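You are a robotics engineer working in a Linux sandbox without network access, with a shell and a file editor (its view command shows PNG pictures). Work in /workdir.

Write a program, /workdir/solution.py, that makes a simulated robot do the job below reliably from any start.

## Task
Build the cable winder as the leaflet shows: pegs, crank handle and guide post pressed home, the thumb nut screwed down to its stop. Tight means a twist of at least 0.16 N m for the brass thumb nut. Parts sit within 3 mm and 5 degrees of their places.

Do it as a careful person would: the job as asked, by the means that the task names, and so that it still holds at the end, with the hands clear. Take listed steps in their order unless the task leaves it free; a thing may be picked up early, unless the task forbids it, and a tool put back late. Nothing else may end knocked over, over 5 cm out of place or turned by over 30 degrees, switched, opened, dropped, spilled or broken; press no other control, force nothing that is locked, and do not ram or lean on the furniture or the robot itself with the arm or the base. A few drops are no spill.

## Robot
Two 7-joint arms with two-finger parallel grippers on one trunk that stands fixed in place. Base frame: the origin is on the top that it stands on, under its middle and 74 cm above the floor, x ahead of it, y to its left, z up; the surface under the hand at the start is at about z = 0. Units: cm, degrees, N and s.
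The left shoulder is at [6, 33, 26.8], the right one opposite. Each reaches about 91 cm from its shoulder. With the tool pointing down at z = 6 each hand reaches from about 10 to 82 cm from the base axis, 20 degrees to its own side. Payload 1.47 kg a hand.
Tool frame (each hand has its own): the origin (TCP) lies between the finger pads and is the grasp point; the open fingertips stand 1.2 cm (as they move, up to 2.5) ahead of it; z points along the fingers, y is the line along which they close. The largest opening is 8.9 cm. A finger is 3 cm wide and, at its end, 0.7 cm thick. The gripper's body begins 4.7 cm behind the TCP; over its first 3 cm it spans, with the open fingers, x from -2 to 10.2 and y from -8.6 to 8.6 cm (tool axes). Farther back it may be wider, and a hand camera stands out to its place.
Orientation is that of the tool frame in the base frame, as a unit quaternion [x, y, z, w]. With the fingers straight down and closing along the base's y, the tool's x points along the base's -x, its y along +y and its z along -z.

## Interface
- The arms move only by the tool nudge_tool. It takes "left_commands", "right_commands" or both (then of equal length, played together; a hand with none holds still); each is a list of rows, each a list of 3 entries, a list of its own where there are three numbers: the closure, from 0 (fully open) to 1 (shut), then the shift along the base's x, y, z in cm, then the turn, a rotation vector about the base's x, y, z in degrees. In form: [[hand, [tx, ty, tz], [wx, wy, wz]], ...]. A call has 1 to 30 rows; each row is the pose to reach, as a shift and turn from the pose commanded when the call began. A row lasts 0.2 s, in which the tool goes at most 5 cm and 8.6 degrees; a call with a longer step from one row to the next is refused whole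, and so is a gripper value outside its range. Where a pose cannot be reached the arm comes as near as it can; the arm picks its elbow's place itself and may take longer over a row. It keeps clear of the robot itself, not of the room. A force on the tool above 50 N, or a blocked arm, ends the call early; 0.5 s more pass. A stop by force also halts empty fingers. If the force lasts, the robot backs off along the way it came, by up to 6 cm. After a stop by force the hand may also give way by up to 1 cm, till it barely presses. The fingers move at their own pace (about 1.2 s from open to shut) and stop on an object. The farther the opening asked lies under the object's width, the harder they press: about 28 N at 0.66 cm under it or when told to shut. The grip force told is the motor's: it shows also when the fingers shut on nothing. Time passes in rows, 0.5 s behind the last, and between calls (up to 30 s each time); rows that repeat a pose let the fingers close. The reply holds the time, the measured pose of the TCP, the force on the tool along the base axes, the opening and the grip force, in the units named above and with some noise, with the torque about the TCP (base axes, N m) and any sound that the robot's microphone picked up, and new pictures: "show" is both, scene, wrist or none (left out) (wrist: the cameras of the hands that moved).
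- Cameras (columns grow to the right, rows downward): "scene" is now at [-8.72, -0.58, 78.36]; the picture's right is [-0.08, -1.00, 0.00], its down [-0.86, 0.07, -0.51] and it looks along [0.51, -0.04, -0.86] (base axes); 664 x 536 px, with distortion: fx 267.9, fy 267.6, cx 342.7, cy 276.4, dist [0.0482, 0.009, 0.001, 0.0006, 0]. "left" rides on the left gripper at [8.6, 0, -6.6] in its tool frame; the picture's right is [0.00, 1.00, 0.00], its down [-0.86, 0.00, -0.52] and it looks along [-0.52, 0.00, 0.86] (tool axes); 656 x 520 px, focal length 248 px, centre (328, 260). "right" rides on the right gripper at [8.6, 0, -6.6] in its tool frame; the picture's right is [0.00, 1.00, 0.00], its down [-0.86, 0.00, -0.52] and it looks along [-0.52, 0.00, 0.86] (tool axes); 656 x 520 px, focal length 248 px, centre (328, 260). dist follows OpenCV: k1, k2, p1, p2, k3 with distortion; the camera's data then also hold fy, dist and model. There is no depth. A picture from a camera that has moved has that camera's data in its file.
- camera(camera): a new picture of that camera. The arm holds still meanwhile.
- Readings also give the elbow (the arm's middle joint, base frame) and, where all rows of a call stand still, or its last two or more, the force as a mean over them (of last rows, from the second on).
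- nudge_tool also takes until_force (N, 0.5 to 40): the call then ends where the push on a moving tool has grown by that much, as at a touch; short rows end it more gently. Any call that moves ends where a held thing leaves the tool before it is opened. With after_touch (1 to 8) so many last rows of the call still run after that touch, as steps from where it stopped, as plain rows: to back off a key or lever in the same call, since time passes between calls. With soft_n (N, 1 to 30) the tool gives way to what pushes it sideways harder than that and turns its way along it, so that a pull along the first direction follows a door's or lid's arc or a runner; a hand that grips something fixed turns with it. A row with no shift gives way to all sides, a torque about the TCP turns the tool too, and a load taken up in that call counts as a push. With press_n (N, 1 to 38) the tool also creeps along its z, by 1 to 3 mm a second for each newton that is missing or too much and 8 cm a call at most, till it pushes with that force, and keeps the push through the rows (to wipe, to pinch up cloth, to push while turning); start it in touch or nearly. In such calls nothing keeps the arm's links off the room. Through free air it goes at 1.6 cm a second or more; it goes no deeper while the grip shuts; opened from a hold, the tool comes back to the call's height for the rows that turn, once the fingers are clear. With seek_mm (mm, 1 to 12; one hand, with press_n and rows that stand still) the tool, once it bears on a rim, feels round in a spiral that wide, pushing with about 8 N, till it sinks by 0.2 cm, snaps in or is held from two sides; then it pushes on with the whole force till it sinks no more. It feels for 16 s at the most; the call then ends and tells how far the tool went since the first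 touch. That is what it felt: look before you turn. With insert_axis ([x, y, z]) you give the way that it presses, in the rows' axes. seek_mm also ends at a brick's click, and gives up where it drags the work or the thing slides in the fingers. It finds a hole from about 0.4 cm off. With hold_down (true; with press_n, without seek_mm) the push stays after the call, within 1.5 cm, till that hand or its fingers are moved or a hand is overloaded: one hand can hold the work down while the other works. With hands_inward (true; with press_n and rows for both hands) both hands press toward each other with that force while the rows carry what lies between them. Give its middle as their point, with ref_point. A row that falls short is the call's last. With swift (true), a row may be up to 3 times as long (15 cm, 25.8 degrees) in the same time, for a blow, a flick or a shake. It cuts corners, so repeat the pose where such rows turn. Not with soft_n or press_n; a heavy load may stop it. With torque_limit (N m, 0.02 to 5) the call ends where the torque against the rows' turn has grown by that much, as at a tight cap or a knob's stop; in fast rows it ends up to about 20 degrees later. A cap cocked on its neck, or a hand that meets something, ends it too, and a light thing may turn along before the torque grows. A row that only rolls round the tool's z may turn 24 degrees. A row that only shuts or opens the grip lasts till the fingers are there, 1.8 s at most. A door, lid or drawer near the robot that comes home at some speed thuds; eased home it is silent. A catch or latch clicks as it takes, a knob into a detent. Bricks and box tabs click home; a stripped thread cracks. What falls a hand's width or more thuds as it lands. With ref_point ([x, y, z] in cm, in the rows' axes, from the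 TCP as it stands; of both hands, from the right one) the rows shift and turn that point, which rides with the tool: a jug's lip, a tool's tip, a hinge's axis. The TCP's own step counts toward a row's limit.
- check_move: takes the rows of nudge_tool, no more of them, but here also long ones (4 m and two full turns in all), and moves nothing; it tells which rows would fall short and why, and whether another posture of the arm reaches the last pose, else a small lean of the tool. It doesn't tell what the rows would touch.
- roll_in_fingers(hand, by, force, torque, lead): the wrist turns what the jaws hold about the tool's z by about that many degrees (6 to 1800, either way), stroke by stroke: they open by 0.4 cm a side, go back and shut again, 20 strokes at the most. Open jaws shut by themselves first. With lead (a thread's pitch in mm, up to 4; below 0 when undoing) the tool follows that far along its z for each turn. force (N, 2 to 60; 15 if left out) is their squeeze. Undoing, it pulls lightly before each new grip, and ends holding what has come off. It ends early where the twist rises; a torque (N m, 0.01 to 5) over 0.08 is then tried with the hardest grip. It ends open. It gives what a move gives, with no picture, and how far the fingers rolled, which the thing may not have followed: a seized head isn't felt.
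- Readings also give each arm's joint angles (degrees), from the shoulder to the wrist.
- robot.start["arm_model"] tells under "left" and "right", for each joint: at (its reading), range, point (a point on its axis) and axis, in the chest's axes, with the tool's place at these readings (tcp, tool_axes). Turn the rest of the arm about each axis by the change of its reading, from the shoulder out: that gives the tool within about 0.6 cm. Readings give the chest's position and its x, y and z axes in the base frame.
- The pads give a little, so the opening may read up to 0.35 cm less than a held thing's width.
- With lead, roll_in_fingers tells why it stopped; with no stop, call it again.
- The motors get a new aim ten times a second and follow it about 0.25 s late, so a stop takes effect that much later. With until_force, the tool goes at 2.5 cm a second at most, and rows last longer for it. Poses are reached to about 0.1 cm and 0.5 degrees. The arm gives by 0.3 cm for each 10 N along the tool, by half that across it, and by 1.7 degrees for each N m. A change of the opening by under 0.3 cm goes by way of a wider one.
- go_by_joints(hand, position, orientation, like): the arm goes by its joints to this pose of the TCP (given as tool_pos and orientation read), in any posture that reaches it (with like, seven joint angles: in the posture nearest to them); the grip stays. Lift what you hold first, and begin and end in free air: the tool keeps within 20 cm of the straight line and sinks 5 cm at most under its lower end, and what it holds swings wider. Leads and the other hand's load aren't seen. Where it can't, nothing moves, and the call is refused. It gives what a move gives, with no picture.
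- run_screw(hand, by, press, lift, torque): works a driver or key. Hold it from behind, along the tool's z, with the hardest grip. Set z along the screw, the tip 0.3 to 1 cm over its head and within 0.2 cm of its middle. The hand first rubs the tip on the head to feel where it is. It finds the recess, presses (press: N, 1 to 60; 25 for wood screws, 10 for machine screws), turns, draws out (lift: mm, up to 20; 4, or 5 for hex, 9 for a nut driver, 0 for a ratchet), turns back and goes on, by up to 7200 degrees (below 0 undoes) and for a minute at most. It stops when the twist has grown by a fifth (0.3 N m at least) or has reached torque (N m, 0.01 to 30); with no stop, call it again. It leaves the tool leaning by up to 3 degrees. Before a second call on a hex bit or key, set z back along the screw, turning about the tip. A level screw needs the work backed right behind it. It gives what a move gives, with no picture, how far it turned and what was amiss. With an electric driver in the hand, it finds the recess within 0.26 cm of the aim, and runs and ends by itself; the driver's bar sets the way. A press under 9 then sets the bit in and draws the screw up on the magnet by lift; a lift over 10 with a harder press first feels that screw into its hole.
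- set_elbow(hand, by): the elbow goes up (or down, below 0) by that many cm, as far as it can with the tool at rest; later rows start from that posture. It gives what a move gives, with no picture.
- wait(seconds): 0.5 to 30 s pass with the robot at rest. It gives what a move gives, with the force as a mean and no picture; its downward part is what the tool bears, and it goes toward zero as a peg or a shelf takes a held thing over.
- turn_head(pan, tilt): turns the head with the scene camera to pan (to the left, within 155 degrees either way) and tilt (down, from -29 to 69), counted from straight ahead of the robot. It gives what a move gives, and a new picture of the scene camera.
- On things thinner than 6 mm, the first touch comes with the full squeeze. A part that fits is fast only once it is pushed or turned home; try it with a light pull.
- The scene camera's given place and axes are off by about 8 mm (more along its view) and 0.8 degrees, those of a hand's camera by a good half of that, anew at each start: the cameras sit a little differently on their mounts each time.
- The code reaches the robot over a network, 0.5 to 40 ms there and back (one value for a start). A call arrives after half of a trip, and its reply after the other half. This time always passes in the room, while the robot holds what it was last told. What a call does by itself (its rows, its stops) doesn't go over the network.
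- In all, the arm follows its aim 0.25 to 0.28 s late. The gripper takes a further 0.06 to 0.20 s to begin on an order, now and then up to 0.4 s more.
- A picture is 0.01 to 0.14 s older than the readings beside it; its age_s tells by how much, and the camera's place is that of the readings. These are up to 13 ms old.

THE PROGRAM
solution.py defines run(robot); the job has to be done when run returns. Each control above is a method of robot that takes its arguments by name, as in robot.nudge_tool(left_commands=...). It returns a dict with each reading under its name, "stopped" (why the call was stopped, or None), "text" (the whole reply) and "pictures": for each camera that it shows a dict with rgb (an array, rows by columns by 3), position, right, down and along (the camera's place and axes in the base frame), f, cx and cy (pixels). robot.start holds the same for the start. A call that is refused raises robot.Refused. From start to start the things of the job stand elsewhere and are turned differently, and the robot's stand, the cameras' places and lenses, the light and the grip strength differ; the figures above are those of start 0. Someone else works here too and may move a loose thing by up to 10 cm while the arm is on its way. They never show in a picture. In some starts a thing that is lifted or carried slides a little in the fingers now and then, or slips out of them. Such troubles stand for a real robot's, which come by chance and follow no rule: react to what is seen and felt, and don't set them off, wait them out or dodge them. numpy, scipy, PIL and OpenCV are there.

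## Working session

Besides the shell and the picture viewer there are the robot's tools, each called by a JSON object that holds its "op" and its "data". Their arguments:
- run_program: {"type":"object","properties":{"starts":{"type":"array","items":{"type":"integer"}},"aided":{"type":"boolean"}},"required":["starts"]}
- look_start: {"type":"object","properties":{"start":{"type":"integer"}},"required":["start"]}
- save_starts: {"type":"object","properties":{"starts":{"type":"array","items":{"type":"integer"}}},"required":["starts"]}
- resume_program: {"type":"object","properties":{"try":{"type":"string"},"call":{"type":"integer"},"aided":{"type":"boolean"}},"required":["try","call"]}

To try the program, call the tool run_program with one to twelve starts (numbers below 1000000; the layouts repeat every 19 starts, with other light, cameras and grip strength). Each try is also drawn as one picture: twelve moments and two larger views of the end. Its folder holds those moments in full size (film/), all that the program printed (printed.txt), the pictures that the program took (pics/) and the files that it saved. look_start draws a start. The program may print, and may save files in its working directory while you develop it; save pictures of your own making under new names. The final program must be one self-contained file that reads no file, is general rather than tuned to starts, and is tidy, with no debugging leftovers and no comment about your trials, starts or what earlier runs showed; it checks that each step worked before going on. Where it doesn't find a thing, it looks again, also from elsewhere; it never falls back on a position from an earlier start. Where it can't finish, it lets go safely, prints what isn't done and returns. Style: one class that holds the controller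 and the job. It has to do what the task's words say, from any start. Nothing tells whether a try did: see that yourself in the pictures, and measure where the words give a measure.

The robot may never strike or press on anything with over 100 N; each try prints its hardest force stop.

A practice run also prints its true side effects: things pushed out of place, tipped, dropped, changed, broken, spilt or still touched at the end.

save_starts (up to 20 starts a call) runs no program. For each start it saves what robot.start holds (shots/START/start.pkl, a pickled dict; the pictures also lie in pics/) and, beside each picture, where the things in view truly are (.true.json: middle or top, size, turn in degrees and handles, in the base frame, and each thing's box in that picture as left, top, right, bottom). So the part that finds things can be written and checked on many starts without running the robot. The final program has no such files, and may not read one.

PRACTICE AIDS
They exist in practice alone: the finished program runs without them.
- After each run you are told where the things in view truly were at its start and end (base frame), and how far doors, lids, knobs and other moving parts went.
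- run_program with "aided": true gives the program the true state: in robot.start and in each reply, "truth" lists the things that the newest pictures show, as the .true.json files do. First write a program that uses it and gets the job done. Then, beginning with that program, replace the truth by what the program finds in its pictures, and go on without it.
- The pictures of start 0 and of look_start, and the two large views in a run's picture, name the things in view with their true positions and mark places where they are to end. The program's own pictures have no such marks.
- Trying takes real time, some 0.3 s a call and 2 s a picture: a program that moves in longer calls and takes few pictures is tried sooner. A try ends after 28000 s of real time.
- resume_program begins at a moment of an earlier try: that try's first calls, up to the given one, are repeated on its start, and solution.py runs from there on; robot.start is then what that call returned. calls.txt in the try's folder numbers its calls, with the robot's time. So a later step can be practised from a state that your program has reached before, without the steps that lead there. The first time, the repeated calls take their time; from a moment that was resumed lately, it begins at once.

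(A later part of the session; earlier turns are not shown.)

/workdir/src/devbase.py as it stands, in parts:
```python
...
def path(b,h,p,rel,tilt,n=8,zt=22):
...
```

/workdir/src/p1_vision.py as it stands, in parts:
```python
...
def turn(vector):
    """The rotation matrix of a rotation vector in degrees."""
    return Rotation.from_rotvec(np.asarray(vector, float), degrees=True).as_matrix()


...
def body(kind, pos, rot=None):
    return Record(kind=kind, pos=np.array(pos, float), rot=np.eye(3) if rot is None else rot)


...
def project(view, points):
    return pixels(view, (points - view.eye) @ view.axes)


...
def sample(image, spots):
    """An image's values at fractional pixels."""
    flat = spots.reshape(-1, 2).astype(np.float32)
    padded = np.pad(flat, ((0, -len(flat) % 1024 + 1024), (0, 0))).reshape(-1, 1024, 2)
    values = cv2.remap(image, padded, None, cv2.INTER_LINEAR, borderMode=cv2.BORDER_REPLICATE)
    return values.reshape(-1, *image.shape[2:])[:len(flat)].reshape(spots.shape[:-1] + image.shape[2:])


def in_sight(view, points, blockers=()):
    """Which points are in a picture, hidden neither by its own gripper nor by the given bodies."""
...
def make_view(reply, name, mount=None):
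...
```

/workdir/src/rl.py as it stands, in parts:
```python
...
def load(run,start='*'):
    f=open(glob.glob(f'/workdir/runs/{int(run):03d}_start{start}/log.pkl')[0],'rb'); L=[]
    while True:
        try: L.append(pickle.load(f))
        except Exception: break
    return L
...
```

{"op": "run_program", "data": {"starts": [0,1,2,3,4,6,7,8,9], "aided": true}}

```text
start 0: the program ran to its end; ended at 50 s after 34 calls; force stops 0; side effects: none; picture: runs/013_start0/film.png
truly, at the start (base frame, cm): winder foot middle [32.9, -4.5, 5.8], turned -105.0 degrees; orange bearing ring middle [21.5, 5.0, 0.6], turned -130.0 degrees; blue disc middle [18.6, 13.9, 1.6], turned 94.0 degrees; yellow disc middle [33.5, 13.2, 1.3], turned -67.0 degrees; winding peg middle [15.9, -20.3, 2.7], turned 177.0 degrees; winding peg middle [39.0, -16.5, 2.7], turned 4.0 degrees; winding peg middle [21.9, -21.5, 2.7], turned -85.0 degrees; winding peg middle [19.5, -30.3, 2.7], turned 29.0 degrees; brass thumb nut middle [28.7, 25.9, 0.7], turned 137.0 degrees; red crank handle middle [39.2, -31.5, 2.7], turned 130.0 degrees; black guide post middle [14.7, -5.5, 3.6], turned 97.0 degrees; peg block middle [31.5, -24.5, 0.9], turned -90.0 degrees; cable winder leaflet middle [61.3, -5.7, 13.3], turned -89.0 degrees; black fuse cap middle [41.5, 28.5, 1.3], turned 90.0 degrees; ceramic fuse middle [42.8, 35.5, 2.0], turned 90.0 degrees; light switch rocker middle [73.5, -47.0, 45.3], turned to 7.0 degrees (shut -7.0, open 7.0)
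truly, at the end (base frame, cm): winder foot middle [32.9, -4.5, 5.8], turned -105.0 degrees; orange bearing ring middle [21.5, 5.0, 0.6], turned -130.0 degrees; blue disc middle [18.6, 13.9, 1.6], turned 94.0 degrees; yellow disc middle [33.5, 13.2, 1.3], turned -67.0 degrees; winding peg middle [15.9, -20.3, 2.7], turned 177.0 degrees; winding peg middle [39.0, -16.5, 2.7], turned 4.0 degrees; winding peg middle [21.9, -21.5, 2.7], turned -85.0 degrees; winding peg middle [19.5, -30.3, 2.7], turned 29.0 degrees; brass thumb nut middle [28.7, 25.9, 0.7], turned 137.0 degrees; red crank handle middle [39.2, -31.5, 2.7], turned 130.0 degrees; black guide post middle [14.7, -5.5, 3.6], turned 97.0 degrees; silver battery charger middle [39.8, 51.0, 3.4], turned 90.0 degrees; plug block middle [42.8, 56.0, 1.8], turned -90.0 degrees; green blanking plug middle [39.8, 42.0, 2.4], turned 90.0 degrees; purple cell middle [43.9, 41.5, 3.5], turned -90.0 degrees; purple cell middle [47.7, 41.5, 3.5], turned 90.0 degrees
truly, parts that move: light switch rocker turns from -7 (shut) to 7 (open) degrees: 7 at the start, 7 to 7 on the way, 7 at the end
50.3

start 1: the program ran to its end; ended at 52 s after 34 calls; force stops 0; side effects: none; picture: runs/013_start1/film.png
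truly, at the start (base frame, cm): winder foot middle [22.6, -1.8, 5.8], turned -97.0 degrees; orange bearing ring middle [34.1, 7.3, 0.6], turned 159.0 degrees; blue disc middle [18.8, 15.5, 1.6], turned 9.0 degrees; yellow disc middle [42.1, 17.7, 1.3], turned -140.0 degrees; winding peg middle [14.3, -22.8, 2.7], turned 157.0 degrees; winding peg middle [43.1, -17.7, 2.7], turned -173.0 degrees; winding peg middle [28.8, -13.1, 2.7], turned 119.0 degrees; winding peg middle [24.2, -33.8, 2.7], turned -85.0 degrees; brass thumb nut middle [47.4, -11.5, 0.7], turned -162.0 degrees; red crank handle middle [45.2, -30.3, 2.7], turned -128.0 degrees; black guide post middle [42.1, -11.6, 3.6], turned -120.0 degrees; peg block middle [31.5, -24.5, 0.9], turned -90.0 degrees; cable winder leaflet middle [62.4, -4.0, 13.3], turned -90.0 degrees; light switch rocker middle [73.5, -47.0, 45.3], turned to 7.0 degrees (shut -7.0, open 7.0); black fuse cap middle [41.5, 28.5, 1.3], turned 90.0 degrees; ceramic fuse middle [42.8, 35.5, 2.0], turned 90.0 degrees
truly, at the end (base frame, cm): winder foot middle [22.6, -1.8, 5.8], turned -97.0 degrees; orange bearing ring middle [34.1, 7.3, 0.6], turned 159.0 degrees; blue disc middle [18.8, 15.5, 1.6], turned 9.0 degrees; yellow disc middle [42.1, 17.7, 1.3], turned -140.0 degrees; winding peg middle [14.3, -22.8, 2.7], turned 157.0 degrees; winding peg middle [43.1, -17.7, 2.7], turned -173.0 degrees; winding peg middle [28.8, -13.1, 2.7], turned 119.0 degrees; winding peg middle [24.2, -33.8, 2.7], turned -85.0 degrees; brass thumb nut middle [47.4, -11.5, 0.7], turned -162.0 degrees; red crank handle middle [45.2, -30.3, 2.7], turned -128.0 degrees; black guide post middle [42.1, -11.6, 3.6], turned -120.0 degrees; silver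 battery charger middle [39.8, 51.0, 3.4], turned 90.0 degrees; plug block middle [42.8, 56.0, 1.8], turned -90.0 degrees; green blanking plug middle [39.8, 42.0, 2.4], turned 90.0 degrees; purple cell middle [43.9, 41.5, 3.5], turned -90.0 degrees; purple cell middle [47.7, 41.5, 3.5], turned 90.0 degrees
truly, parts that move: light switch rocker turns from -7 (shut) to 7 (open) degrees: 7 at the start, 7 to 7 on the way, 7 at the end
51.6

start 2: the program ran to its end; ended at 51 s after 34 calls; force stops 0; side effects: none; picture: runs/013_start2/film.png
truly, at the start (base frame, cm): winder foot middle [12.8, -2.8, 5.8], turned 93.0 degrees; orange bearing ring middle [30.5, 1.6, 0.6], turned 98.0 degrees; blue disc middle [14.9, 18.6, 1.6], turned 145.0 degrees; yellow disc middle [35.4, 21.9, 1.3], turned 103.0 degrees; winding peg middle [44.5, -18.7, 2.7], turned 133.0 degrees; winding peg middle [26.4, 5.7, 2.7], turned -148.0 degrees; winding peg middle [25.7, 22.7, 2.7], turned -40.0 degrees; winding peg middle [39.9, 2.1, 2.7], turned 31.0 degrees; brass thumb nut middle [24.7, -34.4, 0.7], turned -103.0 degrees; red crank handle middle [34.7, -22.9, 2.7], turned 141.0 degrees; black guide post middle [37.2, -4.9, 3.6], turned -104.0 degrees; cable winder leaflet middle [56.1, 6.0, 13.3], turned -91.0 degrees; peg block middle [26.5, -19.5, 0.9], turned -90.0 degrees; black fuse cap middle [36.5, 33.5, 1.3], turned 90.0 degrees; ceramic fuse middle [37.8, 40.5, 2.0], turned 90.0 degrees
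truly, at the end (base frame, cm): winder foot middle [12.8, -2.8, 5.8], turned 93.0 degrees; orange bearing ring middle [30.5, 1.6, 0.6], turned 98.0 degrees; blue disc middle [14.9, 18.6, 1.6], turned 145.0 degrees; yellow disc middle [35.4, 21.9, 1.3], turned 103.0 degrees; winding peg middle [44.5, -18.7, 2.7], turned 133.0 degrees; winding peg middle [26.4, 5.7, 2.7], turned -148.0 degrees; winding peg middle [25.7, 22.7, 2.7], turned -40.0 degrees; winding peg middle [39.9, 2.1, 2.7], turned 31.0 degrees; brass thumb nut middle [24.7, -34.4, 0.7], turned -103.0 degrees; red crank handle middle [34.7, -22.9, 2.7], turned 141.0 degrees; black guide post middle [37.2, -4.9, 3.6], turned -104.0 degrees; silver battery charger middle [34.8, 56.0, 3.4], turned 90.0 degrees; green blanking plug middle [34.8, 47.0, 2.4], turned 90.0 degrees; purple cell middle [38.9, 46.5, 3.5], turned -90.0 degrees; plug block middle [37.8, 61.0, 1.8], turned -90.0 degrees; purple cell middle [42.7, 46.5, 3.5], turned 90.0 degrees
51.1

start 3: the program ran to its end; ended at 53 s after 34 calls; force stops 0; side effects: none; picture: runs/013_start3/film.png
truly, at the start (base frame, cm): winder foot middle [23.4, 1.5, 5.8], turned 176.0 degrees; orange bearing ring middle [43.0, -0.2, 0.6], turned 53.0 degrees; blue disc middle [16.6, 17.3, 1.6], turned 8.0 degrees; yellow disc middle [35.9, 23.0, 1.3], turned -115.0 degrees; winding peg middle [9.8, -10.9, 2.7], turned -130.0 degrees; winding peg middle [34.3, -3.1, 2.7], turned -18.0 degrees; winding peg middle [15.2, -9.5, 2.7], turned 14.0 degrees; winding peg middle [28.5, 9.7, 2.7], turned -58.0 degrees; brass thumb nut middle [40.0, -26.1, 0.7], turned 173.0 degrees; red crank handle middle [44.3, -14.7, 2.7],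 turned 132.0 degrees; black guide post middle [29.7, -25.8, 0.9], turned -7.0 degrees; cable winder leaflet middle [57.4, 1.0, 13.3], turned -90.0 degrees; peg block middle [30.9, -14.9, 0.9], turned -87.0 degrees; light switch rocker middle [68.5, -42.0, 45.3], turned to 7.0 degrees (shut -7.0, open 7.0)
truly, at the end (base frame, cm): winder foot middle [23.4, 1.5, 5.8], turned 176.0 degrees; orange bearing ring middle [43.0, -0.2, 0.6], turned 53.0 degrees; blue disc middle [16.6, 17.3, 1.6], turned 8.0 degrees; yellow disc middle [35.9, 23.0, 1.3], turned -115.0 degrees; winding peg middle [9.8, -10.9, 2.7], turned -130.0 degrees; winding peg middle [34.3, -3.1, 2.7], turned -18.0 degrees; winding peg middle [15.2, -9.5, 2.7], turned 14.0 degrees; winding peg middle [28.5, 9.7, 2.7], turned -58.0 degrees; brass thumb nut middle [40.0, -26.1, 0.7], turned 173.0 degrees; red crank handle middle [44.3, -14.7, 2.7], turned 132.0 degrees; black guide post middle [29.7, -25.8, 0.9], turned -7.0 degrees; silver battery charger middle [34.8, 56.0, 3.4], turned 90.0 degrees; green blanking plug middle [34.8, 47.0, 2.4], turned 90.0 degrees; purple cell middle [38.9, 46.5, 3.5], turned -90.0 degrees; plug block middle [37.8, 61.0, 1.8], turned -90.0 degrees; purple cell middle [42.7, 46.5, 3.5], turned 90.0 degrees
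truly, parts that move: light switch rocker turns from -7 (shut) to 7 (open) degrees: 7 at the start, 7 to 7 on the way, 7 at the end
53.1

start 4: the program ran to its end; ended at 52 s after 34 calls; force stops 0; side effects: none; picture: runs/013_start4/film.png
truly, at the start (base frame, cm): winder foot middle [25.1, 1.1, 5.8], turned -100.0 degrees; orange bearing ring middle [46.2, 2.9, 0.6], turned -130.0 degrees; blue disc middle [26.1, 23.3, 1.6], turned 0.0 degrees; yellow disc middle [43.4, 13.3, 1.3], turned 123.0 degrees; winding peg middle [36.8, -3.4, 2.7], turned 94.0 degrees; winding peg middle [23.2, -36.9, 2.7], turned -179.0 degrees; winding peg middle [43.4, -4.6, 2.7], turned 159.0 degrees; winding peg middle [13.1, -8.9, 2.7], turned -87.0 degrees; brass thumb nut middle [17.8, -12.9, 0.7], turned 176.0 degrees; red crank handle middle [13.2, -15.4, 2.7], turned -4.0 degrees; black guide post middle [45.8, -24.6, 3.6], turned -134.0 degrees; peg block middle [31.5, -19.5, 0.9], turned -90.0 degrees; black fuse cap middle [41.5, 33.5, 1.3], turned 90.0 degrees; cable winder leaflet middle [62.3, 0.7, 13.3], turned -92.0 degrees; ceramic fuse middle [42.8, 40.5, 2.0], turned 90.0 degrees; purple cell middle [43.9, 46.5, 3.5], turned -90.0 degrees
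truly, at the end (base frame, cm): winder foot middle [25.1, 1.1, 5.8], turned -100.0 degrees; orange bearing ring middle [46.2, 2.9, 0.6], turned -130.0 degrees; blue disc middle [26.1, 23.3, 1.6], turned 0.0 degrees; yellow disc middle [43.4, 13.3, 1.3], turned 123.0 degrees; winding peg middle [36.8, -3.4, 2.7], turned 94.0 degrees; winding peg middle [23.2, -36.9, 2.7], turned -179.0 degrees; winding peg middle [43.4, -4.6, 2.7], turned 159.0 degrees; winding peg middle [13.1, -8.9, 2.7], turned -87.0 degrees; brass thumb nut middle [17.8, -12.9, 0.7], turned 176.0 degrees; red crank handle middle [13.2, -15.4, 2.7], turned -4.0 degrees; black guide post middle [45.8, -24.6, 3.6], turned -134.0 degrees; silver battery charger middle [39.8, 56.0, 3.4], turned 90.0 degrees; green blanking plug middle [39.8, 47.0, 2.4], turned 90.0 degrees; purple cell middle [43.9, 46.5, 3.5], turned -90.0 degrees; plug block middle [42.8, 61.0, 1.8], turned -90.0 degrees; purple cell middle [47.7, 46.5, 3.5], turned 90.0 degrees
51.6

start 6: the program ran to its end; ended at 52 s after 34 calls; force stops 0; side effects: none; picture: runs/013_start6/film.png
truly, at the start (base frame, cm): winder foot middle [25.6, 2.2, 5.8], turned 130.0 degrees; orange bearing ring middle [43.3, -1.4, 0.6], turned -176.0 degrees; blue disc middle [27.5, 24.3, 1.6], turned 161.0 degrees; yellow disc middle [41.8, 23.7, 1.3], turned -98.0 degrees; winding peg middle [39.3, -8.5, 2.7], turned -41.0 degrees; winding peg middle [43.8, -9.6, 2.7], turned 138.0 degrees; winding peg middle [37.3, -0.5, 2.7], turned 111.0 degrees; winding peg middle [41.6, -26.8, 2.7], turned 161.0 degrees; brass thumb nut middle [41.0, 10.7, 0.7], turned 171.0 degrees; red crank handle middle [47.8, -15.0,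 2.7], turned -100.0 degrees; black guide post middle [22.9, -10.8, 3.6], turned 76.0 degrees; cable winder leaflet middle [62.6, -1.0, 13.3], turned -92.0 degrees; peg block middle [31.5, -19.5, 0.9], turned -90.0 degrees; black fuse cap middle [41.5, 33.5, 1.3], turned 90.0 degrees; ceramic fuse middle [42.8, 40.5, 2.0], turned 90.0 degrees; purple cell middle [43.9, 46.5, 3.5], turned -90.0 degrees
truly, at the end (base frame, cm): winder foot middle [25.6, 2.2, 5.8], turned 130.0 degrees; orange bearing ring middle [43.3, -1.4, 0.6], turned -176.0 degrees; blue disc middle [27.5, 24.3, 1.6], turned 161.0 degrees; yellow disc middle [41.8, 23.7, 1.3], turned -98.0 degrees; winding peg middle [39.3, -8.5, 2.7], turned -41.0 degrees; winding peg middle [43.8, -9.6, 2.7], turned 138.0 degrees; winding peg middle [37.3, -0.5, 2.7], turned 111.0 degrees; winding peg middle [41.6, -26.8, 2.7], turned 161.0 degrees; brass thumb nut middle [41.0, 10.7, 0.7], turned 171.0 degrees; red crank handle middle [47.8, -15.0, 2.7], turned -100.0 degrees; black guide post middle [22.9, -10.8, 3.6], turned 76.0 degrees; silver battery charger middle [39.8, 56.0, 3.4], turned 90.0 degrees; green blanking plug middle [39.8, 47.0, 2.4], turned 90.0 degrees; purple cell middle [43.9, 46.5, 3.5], turned -90.0 degrees; plug block middle [42.8, 61.0, 1.8], turned -90.0 degrees; purple cell middle [47.7, 46.5, 3.5], turned 90.0 degrees
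52.1

start 7: the program ran to its end; ended at 51 s after 34 calls; force stops 0; side effects: none; picture: runs/013_start7/film.png
truly, at the start (base frame, cm): winder foot middle [29.8, 2.1, 5.8], turned -89.0 degrees; orange bearing ring middle [38.8, 1.1, 0.6], turned 131.0 degrees; blue disc middle [18.8, 19.1, 1.6], turned -73.0 degrees; yellow disc middle [34.6, 20.0, 1.3], turned -33.0 degrees; winding peg middle [38.7, -13.1, 2.7], turned 131.0 degrees; winding peg middle [2.3, -11.3, 2.7], turned 179.0 degrees; winding peg middle [34.6, -25.8, 2.7], turned -31.0 degrees; winding peg middle [38.0, -5.5, 2.7], turned -174.0 degrees; brass thumb nut middle [43.7, -7.6, 0.7], turned -72.0 degrees; red crank handle middle [13.5, -2.1, 2.7], turned 173.0 degrees; black guide post middle [9.1, -9.9, 3.6], turned 161.0 degrees; peg block middle [26.5, -19.5, 0.9], turned -90.0 degrees; cable winder leaflet middle [57.7, -9.6, 13.3], turned -89.0 degrees; black fuse cap middle [36.5, 33.5, 1.3], turned 90.0 degrees; ceramic fuse middle [37.8, 40.5, 2.0], turned 90.0 degrees
truly, at the end (base frame, cm): winder foot middle [29.8, 2.1, 5.8], turned -89.0 degrees; orange bearing ring middle [38.8, 1.1, 0.6], turned 131.0 degrees; blue disc middle [18.8, 19.1, 1.6], turned -73.0 degrees; yellow disc middle [34.6, 20.0, 1.3], turned -33.0 degrees; winding peg middle [38.7, -13.1, 2.7], turned 131.0 degrees; winding peg middle [2.3, -11.3, 2.7], turned 179.0 degrees; winding peg middle [34.6, -25.8, 2.7], turned -31.0 degrees; winding peg middle [38.0, -5.5, 2.7], turned -174.0 degrees; brass thumb nut middle [43.7, -7.6, 0.7], turned -72.0 degrees; red crank handle middle [13.5, -2.1, 2.7], turned 173.0 degrees; black guide post middle [9.1, -9.9, 3.6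], turned 161.0 degrees; silver battery charger middle [34.8, 56.0, 3.4], turned 90.0 degrees; green blanking plug middle [34.8, 47.0, 2.4], turned 90.0 degrees; purple cell middle [38.9, 46.5, 3.5], turned -90.0 degrees; plug block middle [37.8, 61.0, 1.8], turned -90.0 degrees; purple cell middle [42.7, 46.5, 3.5], turned 90.0 degrees
51.4

start 8: the program ran to its end; ended at 51 s after 34 calls; force stops 0; side effects: none; picture: runs/013_start8/film.png
truly, at the start (base frame, cm): winder foot middle [24.4, 1.9, 5.8], turned -83.0 degrees; orange bearing ring middle [36.0, -11.0, 0.6], turned -154.0 degrees; blue disc middle [18.0, 20.5, 1.6], turned 42.0 degrees; yellow disc middle [35.0, 22.6, 1.3], turned 137.0 degrees; winding peg middle [38.9, 4.1, 2.7], turned 89.0 degrees; winding peg middle [41.3, -23.8, 2.7], turned 86.0 degrees; winding peg middle [9.3, 4.4, 2.7], turned 159.0 degrees; winding peg middle [43.1, -14.9, 2.7], turned -85.0 degrees; brass thumb nut middle [10.2, -10.6, 0.7], turned 87.0 degrees; red crank handle middle [14.5, -14.2, 2.7], turned -118.0 degrees; black guide post middle [20.8, -30.7, 3.6], turned 140.0 degrees; peg block middle [26.5, -19.5, 0.9], turned -90.0 degrees; cable winder leaflet middle [57.2, 0.7, 13.3], turned -91.0 degrees; black fuse cap middle [36.5, 33.5, 1.3], turned 90.0 degrees
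truly, at the end (base frame, cm): winder foot middle [24.4, 1.9, 5.8], turned -83.0 degrees; orange bearing ring middle [36.0, -11.0, 0.6], turned -154.0 degrees; blue disc middle [18.0, 20.5, 1.6], turned 42.0 degrees; yellow disc middle [35.0, 22.6, 1.3], turned 137.0 degrees; winding peg middle [38.9, 4.1, 2.7], turned 89.0 degrees; winding peg middle [41.3, -23.8, 2.7], turned 86.0 degrees; winding peg middle [9.3, 4.4, 2.7], turned 159.0 degrees; winding peg middle [43.1, -14.9, 2.7], turned -85.0 degrees; brass thumb nut middle [10.2, -10.6, 0.7], turned 87.0 degrees; red crank handle middle [14.5, -14.2, 2.7], turned -118.0 degrees; black guide post middle [20.8, -30.7, 3.6], turned 140.0 degrees; silver battery charger middle [34.8, 56.0, 3.4], turned 90.0 degrees; green blanking plug middle [34.8, 47.0, 2.4], turned 90.0 degrees; purple cell middle [38.9, 46.5, 3.5], turned -90.0 degrees; plug block middle [37.8, 61.0, 1.8], turned -90.0 degrees; purple cell middle [42.7, 46.5, 3.5], turned 90.0 degrees
51.2

start 9: the program ran to its end; ended at 62 s after 36 calls; force stops 0; side effects: none; picture: runs/013_start9/film.png
truly, at the start (base frame, cm): winder foot middle [12.9, 2.7, 5.8], turned -98.0 degrees; orange bearing ring middle [35.5, -12.2, 0.6], turned 76.0 degrees; blue disc middle [41.9, 5.1, 1.6], turned 29.0 degrees; yellow disc middle [29.4, 18.2, 1.3], turned 173.0 degrees; winding peg middle [29.5, -12.7, 2.7], turned 21.0 degrees; winding peg middle [48.6, -13.5, 2.7], turned -56.0 degrees; winding peg middle [49.0, -19.2, 2.7], turned -99.0 degrees; winding peg middle [11.1, -16.7, 2.7], turned 168.0 degrees; brass thumb nut middle [46.4, -31.5, 0.7], turned -82.0 degrees; red crank handle middle [17.2, -13.8, 2.7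], turned -133.0 degrees; black guide post middle [23.1, -12.2, 3.6], turned -40.0 degrees; cable winder leaflet middle [61.9, -8.9, 13.3], turned -89.0 degrees; black fuse cap middle [41.5, 28.5, 1.3], turned 90.0 degrees; peg block middle [31.5, -24.5, 0.9], turned -90.0 degrees; ceramic fuse middle [42.8, 35.5, 2.0], turned 90.0 degrees; purple cell middle [43.9, 41.5, 3.5], turned -90.0 degrees
truly, at the end (base frame, cm): winder foot middle [12.9, 2.7, 5.8], turned -98.0 degrees; orange bearing ring middle [35.5, -12.2, 0.6], turned 76.0 degrees; blue disc middle [41.9, 5.1, 1.6], turned 29.0 degrees; yellow disc middle [29.4, 18.2, 1.3], turned 173.0 degrees; winding peg middle [29.5, -12.7, 2.7], turned 21.0 degrees; winding peg middle [48.6, -13.5, 2.7], turned -56.0 degrees; winding peg middle [49.0, -19.2, 2.7], turned -99.0 degrees; winding peg middle [11.1, -16.7, 2.7], turned 168.0 degrees; brass thumb nut middle [46.4, -31.5, 0.7], turned -82.0 degrees; red crank handle middle [17.2, -13.8, 2.7], turned -133.0 degrees; black guide post middle [23.1, -12.2, 3.6], turned -40.0 degrees; silver battery charger middle [39.8, 51.0, 3.4], turned 90.0 degrees; plug block middle [42.8, 56.0, 1.8], turned -90.0 degrees; green blanking plug middle [39.8, 42.0, 2.4], turned 90.0 degrees; purple cell middle [43.9, 41.5, 3.5], turned -90.0 degrees; purple cell middle [47.7, 41.5, 3.5], turned 90.0 degrees
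62.4
```

{"op": "run_program", "data": {"starts": [10,11,12,13,14,15,16,18], "aided": true}}

```text
start 10: the program ran to its end; ended at 51 s after 34 calls; force stops 0; side effects: none; picture: runs/014_start10/film.png
truly, at the start (base frame, cm): winder foot middle [16.9, -1.0, 5.8], turned -146.0 degrees; orange bearing ring middle [38.9, -5.2, 0.6], turned -59.0 degrees; blue disc middle [16.3, 22.3, 1.6], turned 82.0 degrees; yellow disc middle [30.1, 14.8, 1.3], turned 111.0 degrees; winding peg middle [44.4, -18.2, 2.7], turned 100.0 degrees; winding peg middle [11.3, -14.1, 2.7], turned -15.0 degrees; winding peg middle [28.5, -5.4, 2.7], turned -4.0 degrees; winding peg middle [15.7, -19.0, 2.7], turned 25.0 degrees; brass thumb nut middle [29.8, 4.9, 0.7], turned 49.0 degrees; red crank handle middle [11.3, -20.6, 2.7], turned -42.0 degrees; black guide post middle [38.0, -15.1, 3.6], turned -145.0 degrees; peg block middle [26.5, -19.5, 0.9], turned -90.0 degrees; cable winder leaflet middle [55.3, 6.2, 13.3], turned -93.0 degrees; light switch rocker middle [68.5, -42.0, 45.3], turned to 7.0 degrees (shut -7.0, open 7.0); black fuse cap middle [36.5, 33.5, 1.3], turned 90.0 degrees
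truly, at the end (base frame, cm): winder foot middle [16.9, -1.0, 5.8], turned -146.0 degrees; orange bearing ring middle [38.9, -5.2, 0.6], turned -59.0 degrees; blue disc middle [16.3, 22.3, 1.6], turned 82.0 degrees; yellow disc middle [30.1, 14.8, 1.3], turned 111.0 degrees; winding peg middle [44.4, -18.2, 2.7], turned 100.0 degrees; winding peg middle [11.3, -14.1, 2.7], turned -15.0 degrees; winding peg middle [28.5, -5.4, 2.7], turned -4.0 degrees; winding peg middle [15.7, -19.0, 2.7], turned 25.0 degrees; brass thumb nut middle [29.8, 4.9, 0.7], turned 49.0 degrees; red crank handle middle [11.3, -20.6, 2.7], turned -42.0 degrees; black guide post middle [38.0, -15.1, 3.6], turned -145.0 degrees; silver battery charger middle [34.8, 56.0, 3.4], turned 90.0 degrees; green blanking plug middle [34.8, 47.0, 2.4], turned 90.0 degrees; purple cell middle [38.9, 46.5, 3.5], turned -90.0 degrees; plug block middle [37.8, 61.0, 1.8], turned -90.0 degrees; purple cell middle [42.7, 46.5, 3.5], turned 90.0 degrees
truly, parts that move: light switch rocker turns from -7 (shut) to 7 (open) degrees: 7 at the start, 7 to 7 on the way, 7 at the end
51.0

start 11: the program ran to its end; ended at 51 s after 34 calls; force stops 0; side effects: none; picture: runs/014_start11/film.png
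truly, at the start (base frame, cm): winder foot middle [18.9, 0.1, 5.8], turned 12.0 degrees; orange bearing ring middle [34.2, 8.6, 0.6], turned -123.0 degrees; blue disc middle [24.3, 14.1, 1.6], turned -9.0 degrees; yellow disc middle [38.1, 19.1, 1.3], turned -100.0 degrees; winding peg middle [40.7, 10.4, 2.7], turned -95.0 degrees; winding peg middle [31.7, -29.0, 2.7], turned 108.0 degrees; winding peg middle [18.0, -9.4, 2.7], turned 44.0 degrees; winding peg middle [32.3, 0.3, 2.7], turned -145.0 degrees; brass thumb nut middle [43.1, 0.0, 0.7], turned -179.0 degrees; red crank handle middle [7.5, -15.5, 2.7], turned -74.0 degrees; black guide post middle [11.3, -20.2, 3.6], turned 110.0 degrees; peg block middle [26.5, -19.5, 0.9], turned -90.0 degrees; cable winder leaflet middle [57.0, 4.9, 13.3], turned -90.0 degrees; black fuse cap middle [36.5, 33.5, 1.3], turned 90.0 degrees; ceramic fuse middle [37.8, 40.5, 2.0], turned 90.0 degrees; purple cell middle [38.9, 46.5, 3.5], turned -90.0 degrees
truly, at the end (base frame, cm): winder foot middle [18.9, 0.1, 5.8], turned 12.0 degrees; orange bearing ring middle [34.2, 8.6, 0.6], turned -123.0 degrees; blue disc middle [24.3, 14.1, 1.6], turned -9.0 degrees; yellow disc middle [38.1, 19.1, 1.3], turned -100.0 degrees; winding peg middle [40.7, 10.4, 2.7], turned -95.0 degrees; winding peg middle [31.7, -29.0, 2.7], turned 108.0 degrees; winding peg middle [18.0, -9.4, 2.7], turned 44.0 degrees; winding peg middle [32.3, 0.3, 2.7], turned -145.0 degrees; brass thumb nut middle [43.1, 0.0, 0.7], turned -179.0 degrees; red crank handle middle [7.5, -15.5, 2.7], turned -74.0 degrees; black guide post middle [11.3, -20.2, 3.6], turned 110.0 degrees; silver battery charger middle [34.8, 56.0, 3.4], turned 90.0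 degrees; green blanking plug middle [34.8, 47.0, 2.4], turned 90.0 degrees; purple cell middle [38.9, 46.5, 3.5], turned -90.0 degrees; plug block middle [37.8, 61.0, 1.8], turned -90.0 degrees; purple cell middle [42.7, 46.5, 3.5], turned 90.0 degrees
50.9

start 12: the program ran to its end; ended at 51 s after 34 calls; force stops 0; side effects: none; picture: runs/014_start12/film.png
truly, at the start (base frame, cm): winder foot middle [28.3, -3.0, 5.8], turned -74.0 degrees; orange bearing ring middle [45.2, -20.9, 0.6], turned -149.0 degrees; blue disc middle [21.6, 16.4, 1.6], turned -61.0 degrees; yellow disc middle [46.0, 19.7, 1.3], turned 95.0 degrees; winding peg middle [32.5, 8.5, 2.7], turned 127.0 degrees; winding peg middle [17.7, -27.8, 2.7], turned -43.0 degrees; winding peg middle [43.7, 9.6, 2.7], turned -48.0 degrees; winding peg middle [40.2, -2.7, 2.7], turned -122.0 degrees; brass thumb nut middle [46.1, -8.2, 0.7], turned -100.0 degrees; red crank handle middle [26.7, -36.0, 2.7], turned -102.0 degrees; black guide post middle [40.7, -32.0, 3.6], turned -42.0 degrees; cable winder leaflet middle [61.0, -9.3, 13.3], turned -91.0 degrees; peg block middle [31.5, -24.5, 0.9], turned -90.0 degrees; black fuse cap middle [41.5, 28.5, 1.3], turned 90.0 degrees; ceramic fuse middle [42.8, 35.5, 2.0], turned 90.0 degrees; purple cell middle [43.9, 41.5, 3.5], turned -90.0 degrees
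truly, at the end (base frame, cm): winder foot middle [28.3, -3.0, 5.8], turned -74.0 degrees; orange bearing ring middle [45.2, -20.9, 0.6], turned -149.0 degrees; blue disc middle [21.6, 16.4, 1.6], turned -61.0 degrees; yellow disc middle [46.0, 19.7, 1.3], turned 95.0 degrees; winding peg middle [32.5, 8.5, 2.7], turned 127.0 degrees; winding peg middle [17.7, -27.8, 2.7], turned -43.0 degrees; winding peg middle [43.7, 9.6, 2.7], turned -48.0 degrees; winding peg middle [40.2, -2.7, 2.7], turned -122.0 degrees; brass thumb nut middle [46.1, -8.2, 0.7], turned -100.0 degrees; red crank handle middle [26.7, -36.0, 2.7], turned -102.0 degrees; black guide post middle [40.7, -32.0, 3.6], turned -42.0 degrees; silver battery charger middle [39.8, 51.0, 3.4], turned 90.0 degrees; plug block middle [42.8, 56.0, 1.8], turned -90.0 degrees; green blanking plug middle [39.8, 42.0, 2.4], turned 90.0 degrees; purple cell middle [43.9, 41.5, 3.5], turned -90.0 degrees; purple cell middle [47.7, 41.5, 3.5], turned 90.0 degrees
50.6

start 13: the program ran to its end; ended at 51 s after 34 calls; force stops 0; side effects: none; picture: runs/014_start13/film.png
truly, at the start (base frame, cm): winder foot middle [25.1, -1.7, 5.8], turned -85.0 degrees; orange bearing ring middle [10.6, 2.5, 0.6], turned 106.0 degrees; blue disc middle [17.2, 21.0, 1.6], turned 112.0 degrees; yellow disc middle [36.1, 24.4, 1.3], turned -107.0 degrees; winding peg middle [14.7, -11.1, 2.7], turned 174.0 degrees; winding peg middle [26.5, -31.5, 2.7], turned 42.0 degrees; winding peg middle [39.0, -16.6, 2.7], turned -52.0 degrees; brass thumb nut middle [27.0, 15.7, 0.7], turned 78.0 degrees; red crank handle middle [11.8, 8.8, 2.7], turned 32.0 degrees; black guide post middle [9.9,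 -15.2, 3.6], turned 100.0 degrees; peg block middle [26.5, -19.5, 0.9], turned -90.0 degrees; cable winder leaflet middle [58.2, 6.3, 13.3], turned -90.0 degrees; black fuse cap middle [36.5, 33.5, 1.3], turned 90.0 degrees; purple cell middle [38.9, 46.5, 3.5], turned -90.0 degrees; purple cell middle [42.7, 46.5, 3.5], turned 90.0 degrees; green blanking plug middle [34.8, 47.0, 2.4], turned 90.0 degrees
truly, at the end (base frame, cm): winder foot middle [25.1, -1.7, 5.8], turned -85.0 degrees; orange bearing ring middle [10.6, 2.5, 0.6], turned 106.0 degrees; blue disc middle [17.2, 21.0, 1.6], turned 112.0 degrees; yellow disc middle [36.1, 24.4, 1.3], turned -107.0 degrees; winding peg middle [14.7, -11.1, 2.7], turned 174.0 degrees; winding peg middle [26.5, -31.5, 2.7], turned 42.0 degrees; winding peg middle [8.1, -2.4, 2.7], turned -180.0 degrees; winding peg middle [39.0, -16.6, 2.7], turned -52.0 degrees; brass thumb nut middle [27.0, 15.7, 0.7], turned 78.0 degrees; red crank handle middle [11.8, 8.8, 2.7], turned 32.0 degrees; black guide post middle [9.9, -15.2, 3.6], turned 100.0 degrees; silver battery charger middle [34.8, 56.0, 3.4], turned 90.0 degrees; green blanking plug middle [34.8, 47.0, 2.4], turned 90.0 degrees; purple cell middle [38.9, 46.5, 3.5], turned -90.0 degrees; plug block middle [37.8, 61.0, 1.8], turned -90.0 degrees; purple cell middle [42.7, 46.5, 3.5], turned 90.0 degrees
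51.3

start 14: the program ran to its end; ended at 52 s after 34 calls; force stops 0; side effects: none; picture: runs/014_start14/film.png
truly, at the start (base frame, cm): winder foot middle [28.7, -5.0, 5.8], turned -87.0 degrees; orange bearing ring middle [42.8, 4.7, 0.6], turned 150.0 degrees; blue disc middle [30.4, 16.2, 1.6], turned -64.0 degrees; yellow disc middle [44.5, 16.7, 1.3], turned -114.0 degrees; winding peg middle [19.5, -11.9, 2.7], turned 143.0 degrees; winding peg middle [22.6, -18.5, 2.7], turned -18.0 degrees; winding peg middle [16.4, -27.0, 2.7], turned -59.0 degrees; winding peg middle [11.4, -15.8, 2.7], turned -50.0 degrees; brass thumb nut middle [40.6, -7.4, 0.7], turned 14.0 degrees; red crank handle middle [41.2, -21.4, 2.7], turned -143.0 degrees; black guide post middle [41.6, -15.5, 3.6], turned 165.0 degrees; cable winder leaflet middle [62.4, -4.0, 13.3], turned -90.0 degrees; black fuse cap middle [41.5, 28.5, 1.3], turned 90.0 degrees; peg block middle [31.5, -24.5, 0.9], turned -90.0 degrees; light switch rocker middle [73.5, -47.0, 45.3], turned to 7.0 degrees (shut -7.0, open 7.0); ceramic fuse middle [42.8, 35.5, 2.0], turned 90.0 degrees
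truly, at the end (base frame, cm): winder foot middle [28.7, -5.0, 5.8], turned -87.0 degrees; orange bearing ring middle [42.8, 4.7, 0.6], turned 150.0 degrees; blue disc middle [30.4, 16.2, 1.6], turned -64.0 degrees; yellow disc middle [44.5, 16.7, 1.3], turned -114.0 degrees; winding peg middle [19.5, -11.9, 2.7], turned 143.0 degrees; winding peg middle [22.6, -18.5, 2.7], turned -18.0 degrees; winding peg middle [16.4, -27.0, 2.7], turned -59.0 degrees; winding peg middle [11.4, -15.8, 2.7], turned -50.0 degrees; brass thumb nut middle [40.6, -7.4, 0.7], turned 14.0 degrees; red crank handle middle [41.2, -21.4, 2.7], turned -143.0 degrees; black guide post middle [41.6, -15.5, 3.6], turned 165.0 degrees; silver battery charger middle [39.8, 51.0, 3.4], turned 90.0 degrees; plug block middle [42.8, 56.0, 1.8], turned -90.0 degrees; green blanking plug middle [39.8, 42.0, 2.4], turned 90.0 degrees; purple cell middle [43.9, 41.5, 3.5], turned -90.0 degrees; purple cell middle [47.7, 41.5, 3.5], turned 90.0 degrees
truly, parts that move: light switch rocker turns from -7 (shut) to 7 (open) degrees: 7 at the start, 7 to 7 on the way, 7 at the end
51.8

start 15: the program ran to its end; ended at 51 s after 34 calls; force stops 0; side effects: none; picture: runs/014_start15/film.png
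truly, at the start (base frame, cm): winder foot middle [26.3, 2.1, 5.8], turned -89.0 degrees; orange bearing ring middle [15.6, -2.9, 0.6], turned 60.0 degrees; blue disc middle [9.8, 19.9, 1.6], turned 58.0 degrees; yellow disc middle [29.6, 20.5, 1.3], turned 115.0 degrees; winding peg middle [34.2, -6.9, 2.7], turned 165.0 degrees; winding peg middle [27.7, -29.8, 0.7], turned -179.0 degrees; winding peg middle [8.6, -18.7, 2.7], turned -176.0 degrees; winding peg middle [14.1, -15.4, 2.7], turned -161.0 degrees; brass thumb nut middle [35.8, -1.6, 0.7], turned 71.0 degrees; red crank handle middle [40.1, -18.8, 2.7], turned 42.0 degrees; black guide post middle [7.9, -5.0, 3.6], turned -58.0 degrees; cable winder leaflet middle [56.7, 2.7, 13.3], turned -90.0 degrees; peg block middle [26.5, -19.5, 0.9], turned -90.0 degrees; black fuse cap middle [36.5, 33.5, 1.3], turned 90.0 degrees; ceramic fuse middle [37.8, 40.5, 2.0], turned 90.0 degrees
truly, at the end (base frame, cm): winder foot middle [26.3, 2.1, 5.8], turned -89.0 degrees; orange bearing ring middle [15.6, -2.9, 0.6], turned 60.0 degrees; blue disc middle [9.8, 19.9, 1.6], turned 58.0 degrees; yellow disc middle [29.6, 20.5, 1.3], turned 115.0 degrees; winding peg middle [34.2, -6.9, 2.7], turned 165.0 degrees; winding peg middle [27.7, -29.8, 0.7], turned -179.0 degrees; winding peg middle [8.6, -18.7, 2.7], turned -176.0 degrees; winding peg middle [14.1, -15.4, 2.7], turned -161.0 degrees; brass thumb nut middle [35.8, -1.6, 0.7], turned 71.0 degrees; red crank handle middle [40.1, -18.8, 2.7], turned 42.0 degrees; black guide post middle [7.9, -5.0, 3.6], turned -58.0 degrees; silver battery charger middle [34.8, 56.0, 3.4], turned 90.0 degrees; green blanking plug middle [34.8, 47.0, 2.4], turned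 90.0 degrees; purple cell middle [38.9, 46.5, 3.5], turned -90.0 degrees; plug block middle [37.8, 61.0, 1.8], turned -90.0 degrees; purple cell middle [42.7, 46.5, 3.5], turned 90.0 degrees
50.7

start 16: the program ran to its end; ended at 52 s after 34 calls; force stops 0; side effects: none; picture: runs/014_start16/film.png
truly, at the start (base frame, cm): winder foot middle [16.9, 3.4, 5.8], turned 152.0 degrees; orange bearing ring middle [30.1, 1.6, 0.6], turned 88.0 degrees; blue disc middle [23.4, 23.4, 1.6], turned 171.0 degrees; yellow disc middle [38.0, 14.8, 1.3], turned -89.0 degrees; winding peg middle [8.5, -19.3, 2.7], turned -56.0 degrees; winding peg middle [38.1, -2.2, 2.7], turned -8.0 degrees; winding peg middle [42.6, -28.6, 2.7], turned 89.0 degrees; winding peg middle [13.5, -27.2, 2.7], turned 49.0 degrees; brass thumb nut middle [33.2, -6.5, 0.7], turned -126.0 degrees; red crank handle middle [37.5, -23.3, 2.7], turned -179.0 degrees; black guide post middle [34.4, -0.2, 3.6], turned -3.0 degrees; cable winder leaflet middle [55.3, -4.0, 13.3], turned -92.0 degrees; black fuse cap middle [36.5, 33.5, 1.3], turned 90.0 degrees; peg block middle [26.5, -19.5, 0.9], turned -90.0 degrees; ceramic fuse middle [37.8, 40.5, 2.0], turned 90.0 degrees; purple cell middle [42.7, 46.5, 3.5], turned 90.0 degrees
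truly, at the end (base frame, cm): winder foot middle [16.9, 3.4, 5.8], turned 152.0 degrees; orange bearing ring middle [30.1, 1.6, 0.6], turned 88.0 degrees; blue disc middle [23.4, 23.4, 1.6], turned 171.0 degrees; yellow disc middle [38.0, 14.8, 1.3], turned -89.0 degrees; winding peg middle [8.5, -19.3, 2.7], turned -56.0 degrees; winding peg middle [38.1, -2.2, 2.7], turned -8.0 degrees; winding peg middle [42.6, -28.6, 2.7], turned 89.0 degrees; winding peg middle [13.5, -27.2, 2.7], turned 49.0 degrees; brass thumb nut middle [33.2, -6.5, 0.7], turned -126.0 degrees; red crank handle middle [37.5, -23.3, 2.7], turned -179.0 degrees; black guide post middle [34.4, -0.2, 3.6], turned -3.0 degrees; silver battery charger middle [34.8, 56.0, 3.4], turned 90.0 degrees; green blanking plug middle [34.8, 47.0, 2.4], turned 90.0 degrees; purple cell middle [38.9, 46.5, 3.5], turned -90.0 degrees; plug block middle [37.8, 61.0, 1.8], turned -90.0 degrees; purple cell middle [42.7, 46.5, 3.5], turned 90.0 degrees
52.2

start 18: the program ran to its end; ended at 52 s after 34 calls; force stops 0; side effects: none; picture: runs/014_start18/film.png
truly, at the start (base frame, cm): winder foot middle [30.6, -4.4, 5.8], turned -2.0 degrees; orange bearing ring middle [43.5, -10.4, 0.6], turned 83.0 degrees; blue disc middle [24.8, 11.0, 1.6], turned 161.0 degrees; yellow disc middle [38.0, 12.3, 1.3], turned -19.0 degrees; winding peg middle [46.9, -5.3, 2.7], turned -84.0 degrees; winding peg middle [27.9, -12.7, 2.7], turned -55.0 degrees; winding peg middle [18.2, -19.2, 2.7], turned 177.0 degrees; winding peg middle [46.1, -31.2, 2.7], turned 125.0 degrees; brass thumb nut middle [37.4, -14.0, 0.7], turned 65.0 degrees; red crank handle middle [28.9, -24.4, 3.5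], turned 105.0 degrees; black guide post middle [31.6, -12.6, 3.6], turned 14.0 degrees; cable winder leaflet middle [62.2, -2.2, 13.3], turned -88.0 degrees; peg block middle [31.5, -24.5, 0.9], turned -90.0 degrees; black fuse cap middle [41.5, 28.5, 1.3], turned 90.0 degrees; ceramic fuse middle [42.8, 35.5, 2.0], turned 90.0 degrees; light switch rocker middle [73.5, -47.0, 45.3], turned to 7.0 degrees (shut -7.0, open 7.0)
truly, at the end (base frame, cm): winder foot middle [30.6, -4.4, 5.8], turned -2.0 degrees; orange bearing ring middle [43.5, -10.4, 0.6], turned 83.0 degrees; blue disc middle [24.8, 11.0, 1.6], turned 161.0 degrees; yellow disc middle [38.0, 12.3, 1.3], turned -19.0 degrees; winding peg middle [46.9, -5.3, 2.7], turned -84.0 degrees; winding peg middle [27.9, -12.7, 2.7], turned -55.0 degrees; winding peg middle [18.2, -19.2, 2.7], turned 177.0 degrees; winding peg middle [46.1, -31.2, 2.7], turned 125.0 degrees; brass thumb nut middle [37.4, -14.0, 0.7], turned 65.0 degrees; red crank handle middle [28.9, -24.4, 3.5], turned 105.0 degrees; black guide post middle [31.6, -12.6, 3.6], turned 14.0 degrees; silver battery charger middle [39.8, 51.0, 3.4], turned 90.0 degrees; plug block middle [42.8, 56.0, 1.8], turned -90.0 degrees; green blanking plug middle [39.8, 42.0, 2.4], turned 90.0 degrees; purple cell middle [43.9, 41.5, 3.5], turned -90.0 degrees; purple cell middle [47.7, 41.5, 3.5], turned 90.0 degrees
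truly, parts that move: light switch rocker turns from -7 (shut) to 7 (open) degrees: 7 at the start, 7 to 7 on the way, 7 at the end
51.7
```

```bash
cd /workdir; cat > src/data.py <<'EOF'
import sys; sys.path.insert(0,'/workdir/src')
import pickle, glob, numpy as np, rl
KIND={'winder foot':'foot','orange bearing ring':'ring','blue disc':'blue','yellow disc':'yellow','winding peg':'peg','brass thumb nut':'nut','red crank handle':'handle','black guide post':'post','peg block':'block'}
RUN={**{s:13 for s in (0,1,2,3,4,6,7,8,9)},**{s:14 for s in (10,11,12,13,14,15,16,18)},5:12,17:12}
def truth_of(L):
    T={}
    for n,k,r in L:
        if not isinstance(r,dict): continue
        for t in r.get('truth',[]) or []:
            if t['name'] in KIND: T[(t['name'],tuple(t['centre']))]=t
    return list(T.values())
def survey(V,s):
    L=rl.load(RUN[s],s); views=[]
    for n,k,r in L[1:]:
        if n=='nudge_tool' and r.get('pictures'):
            for h in r['pictures']: views.append(V.make_view(r,h,np.array([8.64,0,-6.6])))
    return views,truth_of(L),L
def tbody(V,t):
    k=KIND[t['name']]; c=np.array(t['centre'],float); R=V.turn([0,0,t['yaw']])
    if k=='foot': return V.body(k,np.r_[c[:2],0]-2.46*R[:,0],R)
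    if t['tilt']>45: return V.body(k,c,R)
    return V.body(k,np.r_[c[:2],t['foot_top_z'][0]],R)
EOF
cat > t6.py <<'EOF'
import sys; sys.path.insert(0,'/workdir/src')
from data import *
import p1_vision as V, cv2
P={'foot':[(-3,2,1.62),(5,-2,1.62)],'block':[(2,0,1.8)],'blue':[(2.5,2.5,1.19),(-2.5,-2.5,1.19)],'yellow':[(2.5,2.5,1),(-2.5,-2.5,1)],'ring':[(.9,0,1.18),(-.9,0,1.18)],'nut':[(.95,0,1.4),(-.95,0,1.4)],'peg':[(0,0,2.6),(0,0,3.6)],'handle':[(0,0,4)],'post':[(0,0,3)]}
C={k:[] for k in P}; tab=[]
for s in range(19):
    views,T,L=survey(V,s)
    for v in views:
        g=np.stack(np.meshgrid(np.arange(5,46,1.),np.arange(-45,26,1.),[0.]),-1).reshape(-1,3)
        ok=V.in_sight(v,g); w=np.median(V.sample(v.image,V.project(v,g[ok])),0); tab.append(w)
        for t in T:
            if t['tilt']>45: continue
            b=tbody(V,t); p=b.pos+np.array(P[b.kind])@b.rot.T; p=p[V.in_sight(v,p)]
            if len(p): C[b.kind]+=list(V.sample(v.image,V.project(v,p))/w)
    print(s,np.round(tab[-8]),np.round(tab[-5]),np.round(tab[-1]),len(views),len(T))
for k,c in C.items():
    c=np.array(c)+.03; l=np.log(c); f=np.stack([l.mean(1),l[:,0]-l[:,1],l[:,1]-l[:,2]],1)
    print(k,len(c),np.round(np.median(c,0),2)); print(np.round(np.percentile(f,[10,25,50,75,90],axis=0).T,2))
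EOF
python3 t6.py
```

```text
0 [146. 128. 110.] [125. 110.  95.] [166. 150. 126.] 8 12
1 [119. 106.  85.] [118. 101.  81.] [136. 123. 100.] 8 12
2 [101.  93.  76.] [92. 86. 73.] [111. 106.  92.] 8 12
3 [126. 117.  94.] [101.  95.  77.] [136. 125. 102.] 8 12
4 [108.  97.  78.] [103.  92.  73.] [104.  96.  78.] 8 12
5 [90. 85. 69.] [96. 87. 69.] [107. 100.  82.] 8 12
6 [104.  96.  78.] [121. 108.  89.] [125. 115.  93.] 8 12
7 [95. 83. 66.] [90. 82. 67.] [100.  94.  80.] 8 12
8 [127. 118.  93.] [110. 102.  82.] [132. 130. 110.] 8 12
9 [100.  94.  76.] [87. 78. 60.] [106.  96.  76.] 8 12
10 [120. 109.  86.] [109. 101.  80.] [ 94. 101.  90.] 8 12
11 [120. 109.  88.] [119. 108.  88.] [120. 107.  85.] 8 12
12 [107.  93.  74.] [100.  88.  70.] [114. 104.  87.] 8 12
13 [108. 104.  88.] [97. 94. 80.] [126. 118.  97.] 8 12
14 [87. 79. 69.] [90. 81. 69.] [97. 92. 80.] 8 12
15 [84. 74. 58.] [85. 77. 60.] [70. 66. 54.] 8 12
16 [108.  99.  77.] [99. 90. 70.] [97. 90. 73.] 8 12
17 [130. 119.  97.] [114. 106.  84.] [136. 131. 109.] 8 12
18 [118. 111.  96.] [123. 116. 100.] [132. 121. 102.] 8 12
foot 231 [0.58 0.82 0.8 ]
[[-0.51 -0.42 -0.32 -0.24 -0.14]
 [-0.44 -0.41 -0.34 -0.27 -0.22]
 [-0.01  0.01  0.03  0.04  0.06]]
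block 91 [1.2  0.97 0.71]
[[-0.25 -0.14 -0.06  0.02  0.05]
 [ 0.18  0.2   0.21  0.23  0.24]
 [ 0.26  0.29  0.32  0.35  0.38]]
blue 222 [0.35 0.57 1.02]
[[-0.73 -0.63 -0.53 -0.42 -0.22]
 [-0.6  -0.54 -0.45 -0.34 -0.2 ]
 [-0.66 -0.64 -0.59 -0.53 -0.41]]
yellow 212 [1.46 1.26 0.28]
[[-0.39 -0.29 -0.2  -0.11  0.02]
 [ 0.13  0.14  0.15  0.17  0.19]
 [ 0.82  1.16  1.45  1.59  1.7 ]]
ring 208 [1.38 0.79 0.36]
[[-0.6  -0.44 -0.31 -0.15  0.03]
 [ 0.3   0.47  0.56  0.6   0.63]
 [ 0.15  0.47  0.76  0.98  1.15]]
nut 199 [0.88 0.7  0.25]
[[-0.96 -0.78 -0.63 -0.25  0.07]
 [ 0.07  0.18  0.23  0.25  0.27]
 [ 0.23  0.82  1.08  1.24  1.38]]
peg 764 [0.98 0.99 0.98]
[[-0.24 -0.14 -0.02  0.12  0.25]
 [-0.04 -0.03 -0.01  0.    0.01]
 [-0.03 -0.01  0.01  0.02  0.04]]
handle 95 [0.89 0.28 0.23]
[[-1.26 -1.1  -0.95 -0.72 -0.36]
 [ 0.85  1.05  1.18  1.26  1.35]
 [ 0.05  0.11  0.17  0.23  0.32]]
post 92 [0.25 0.25 0.24]
[[-1.63 -1.53 -1.41 -1.17 -0.8 ]
 [-0.05 -0.03 -0.    0.01  0.03]
 [-0.02  0.01  0.05  0.08  0.12]]
```

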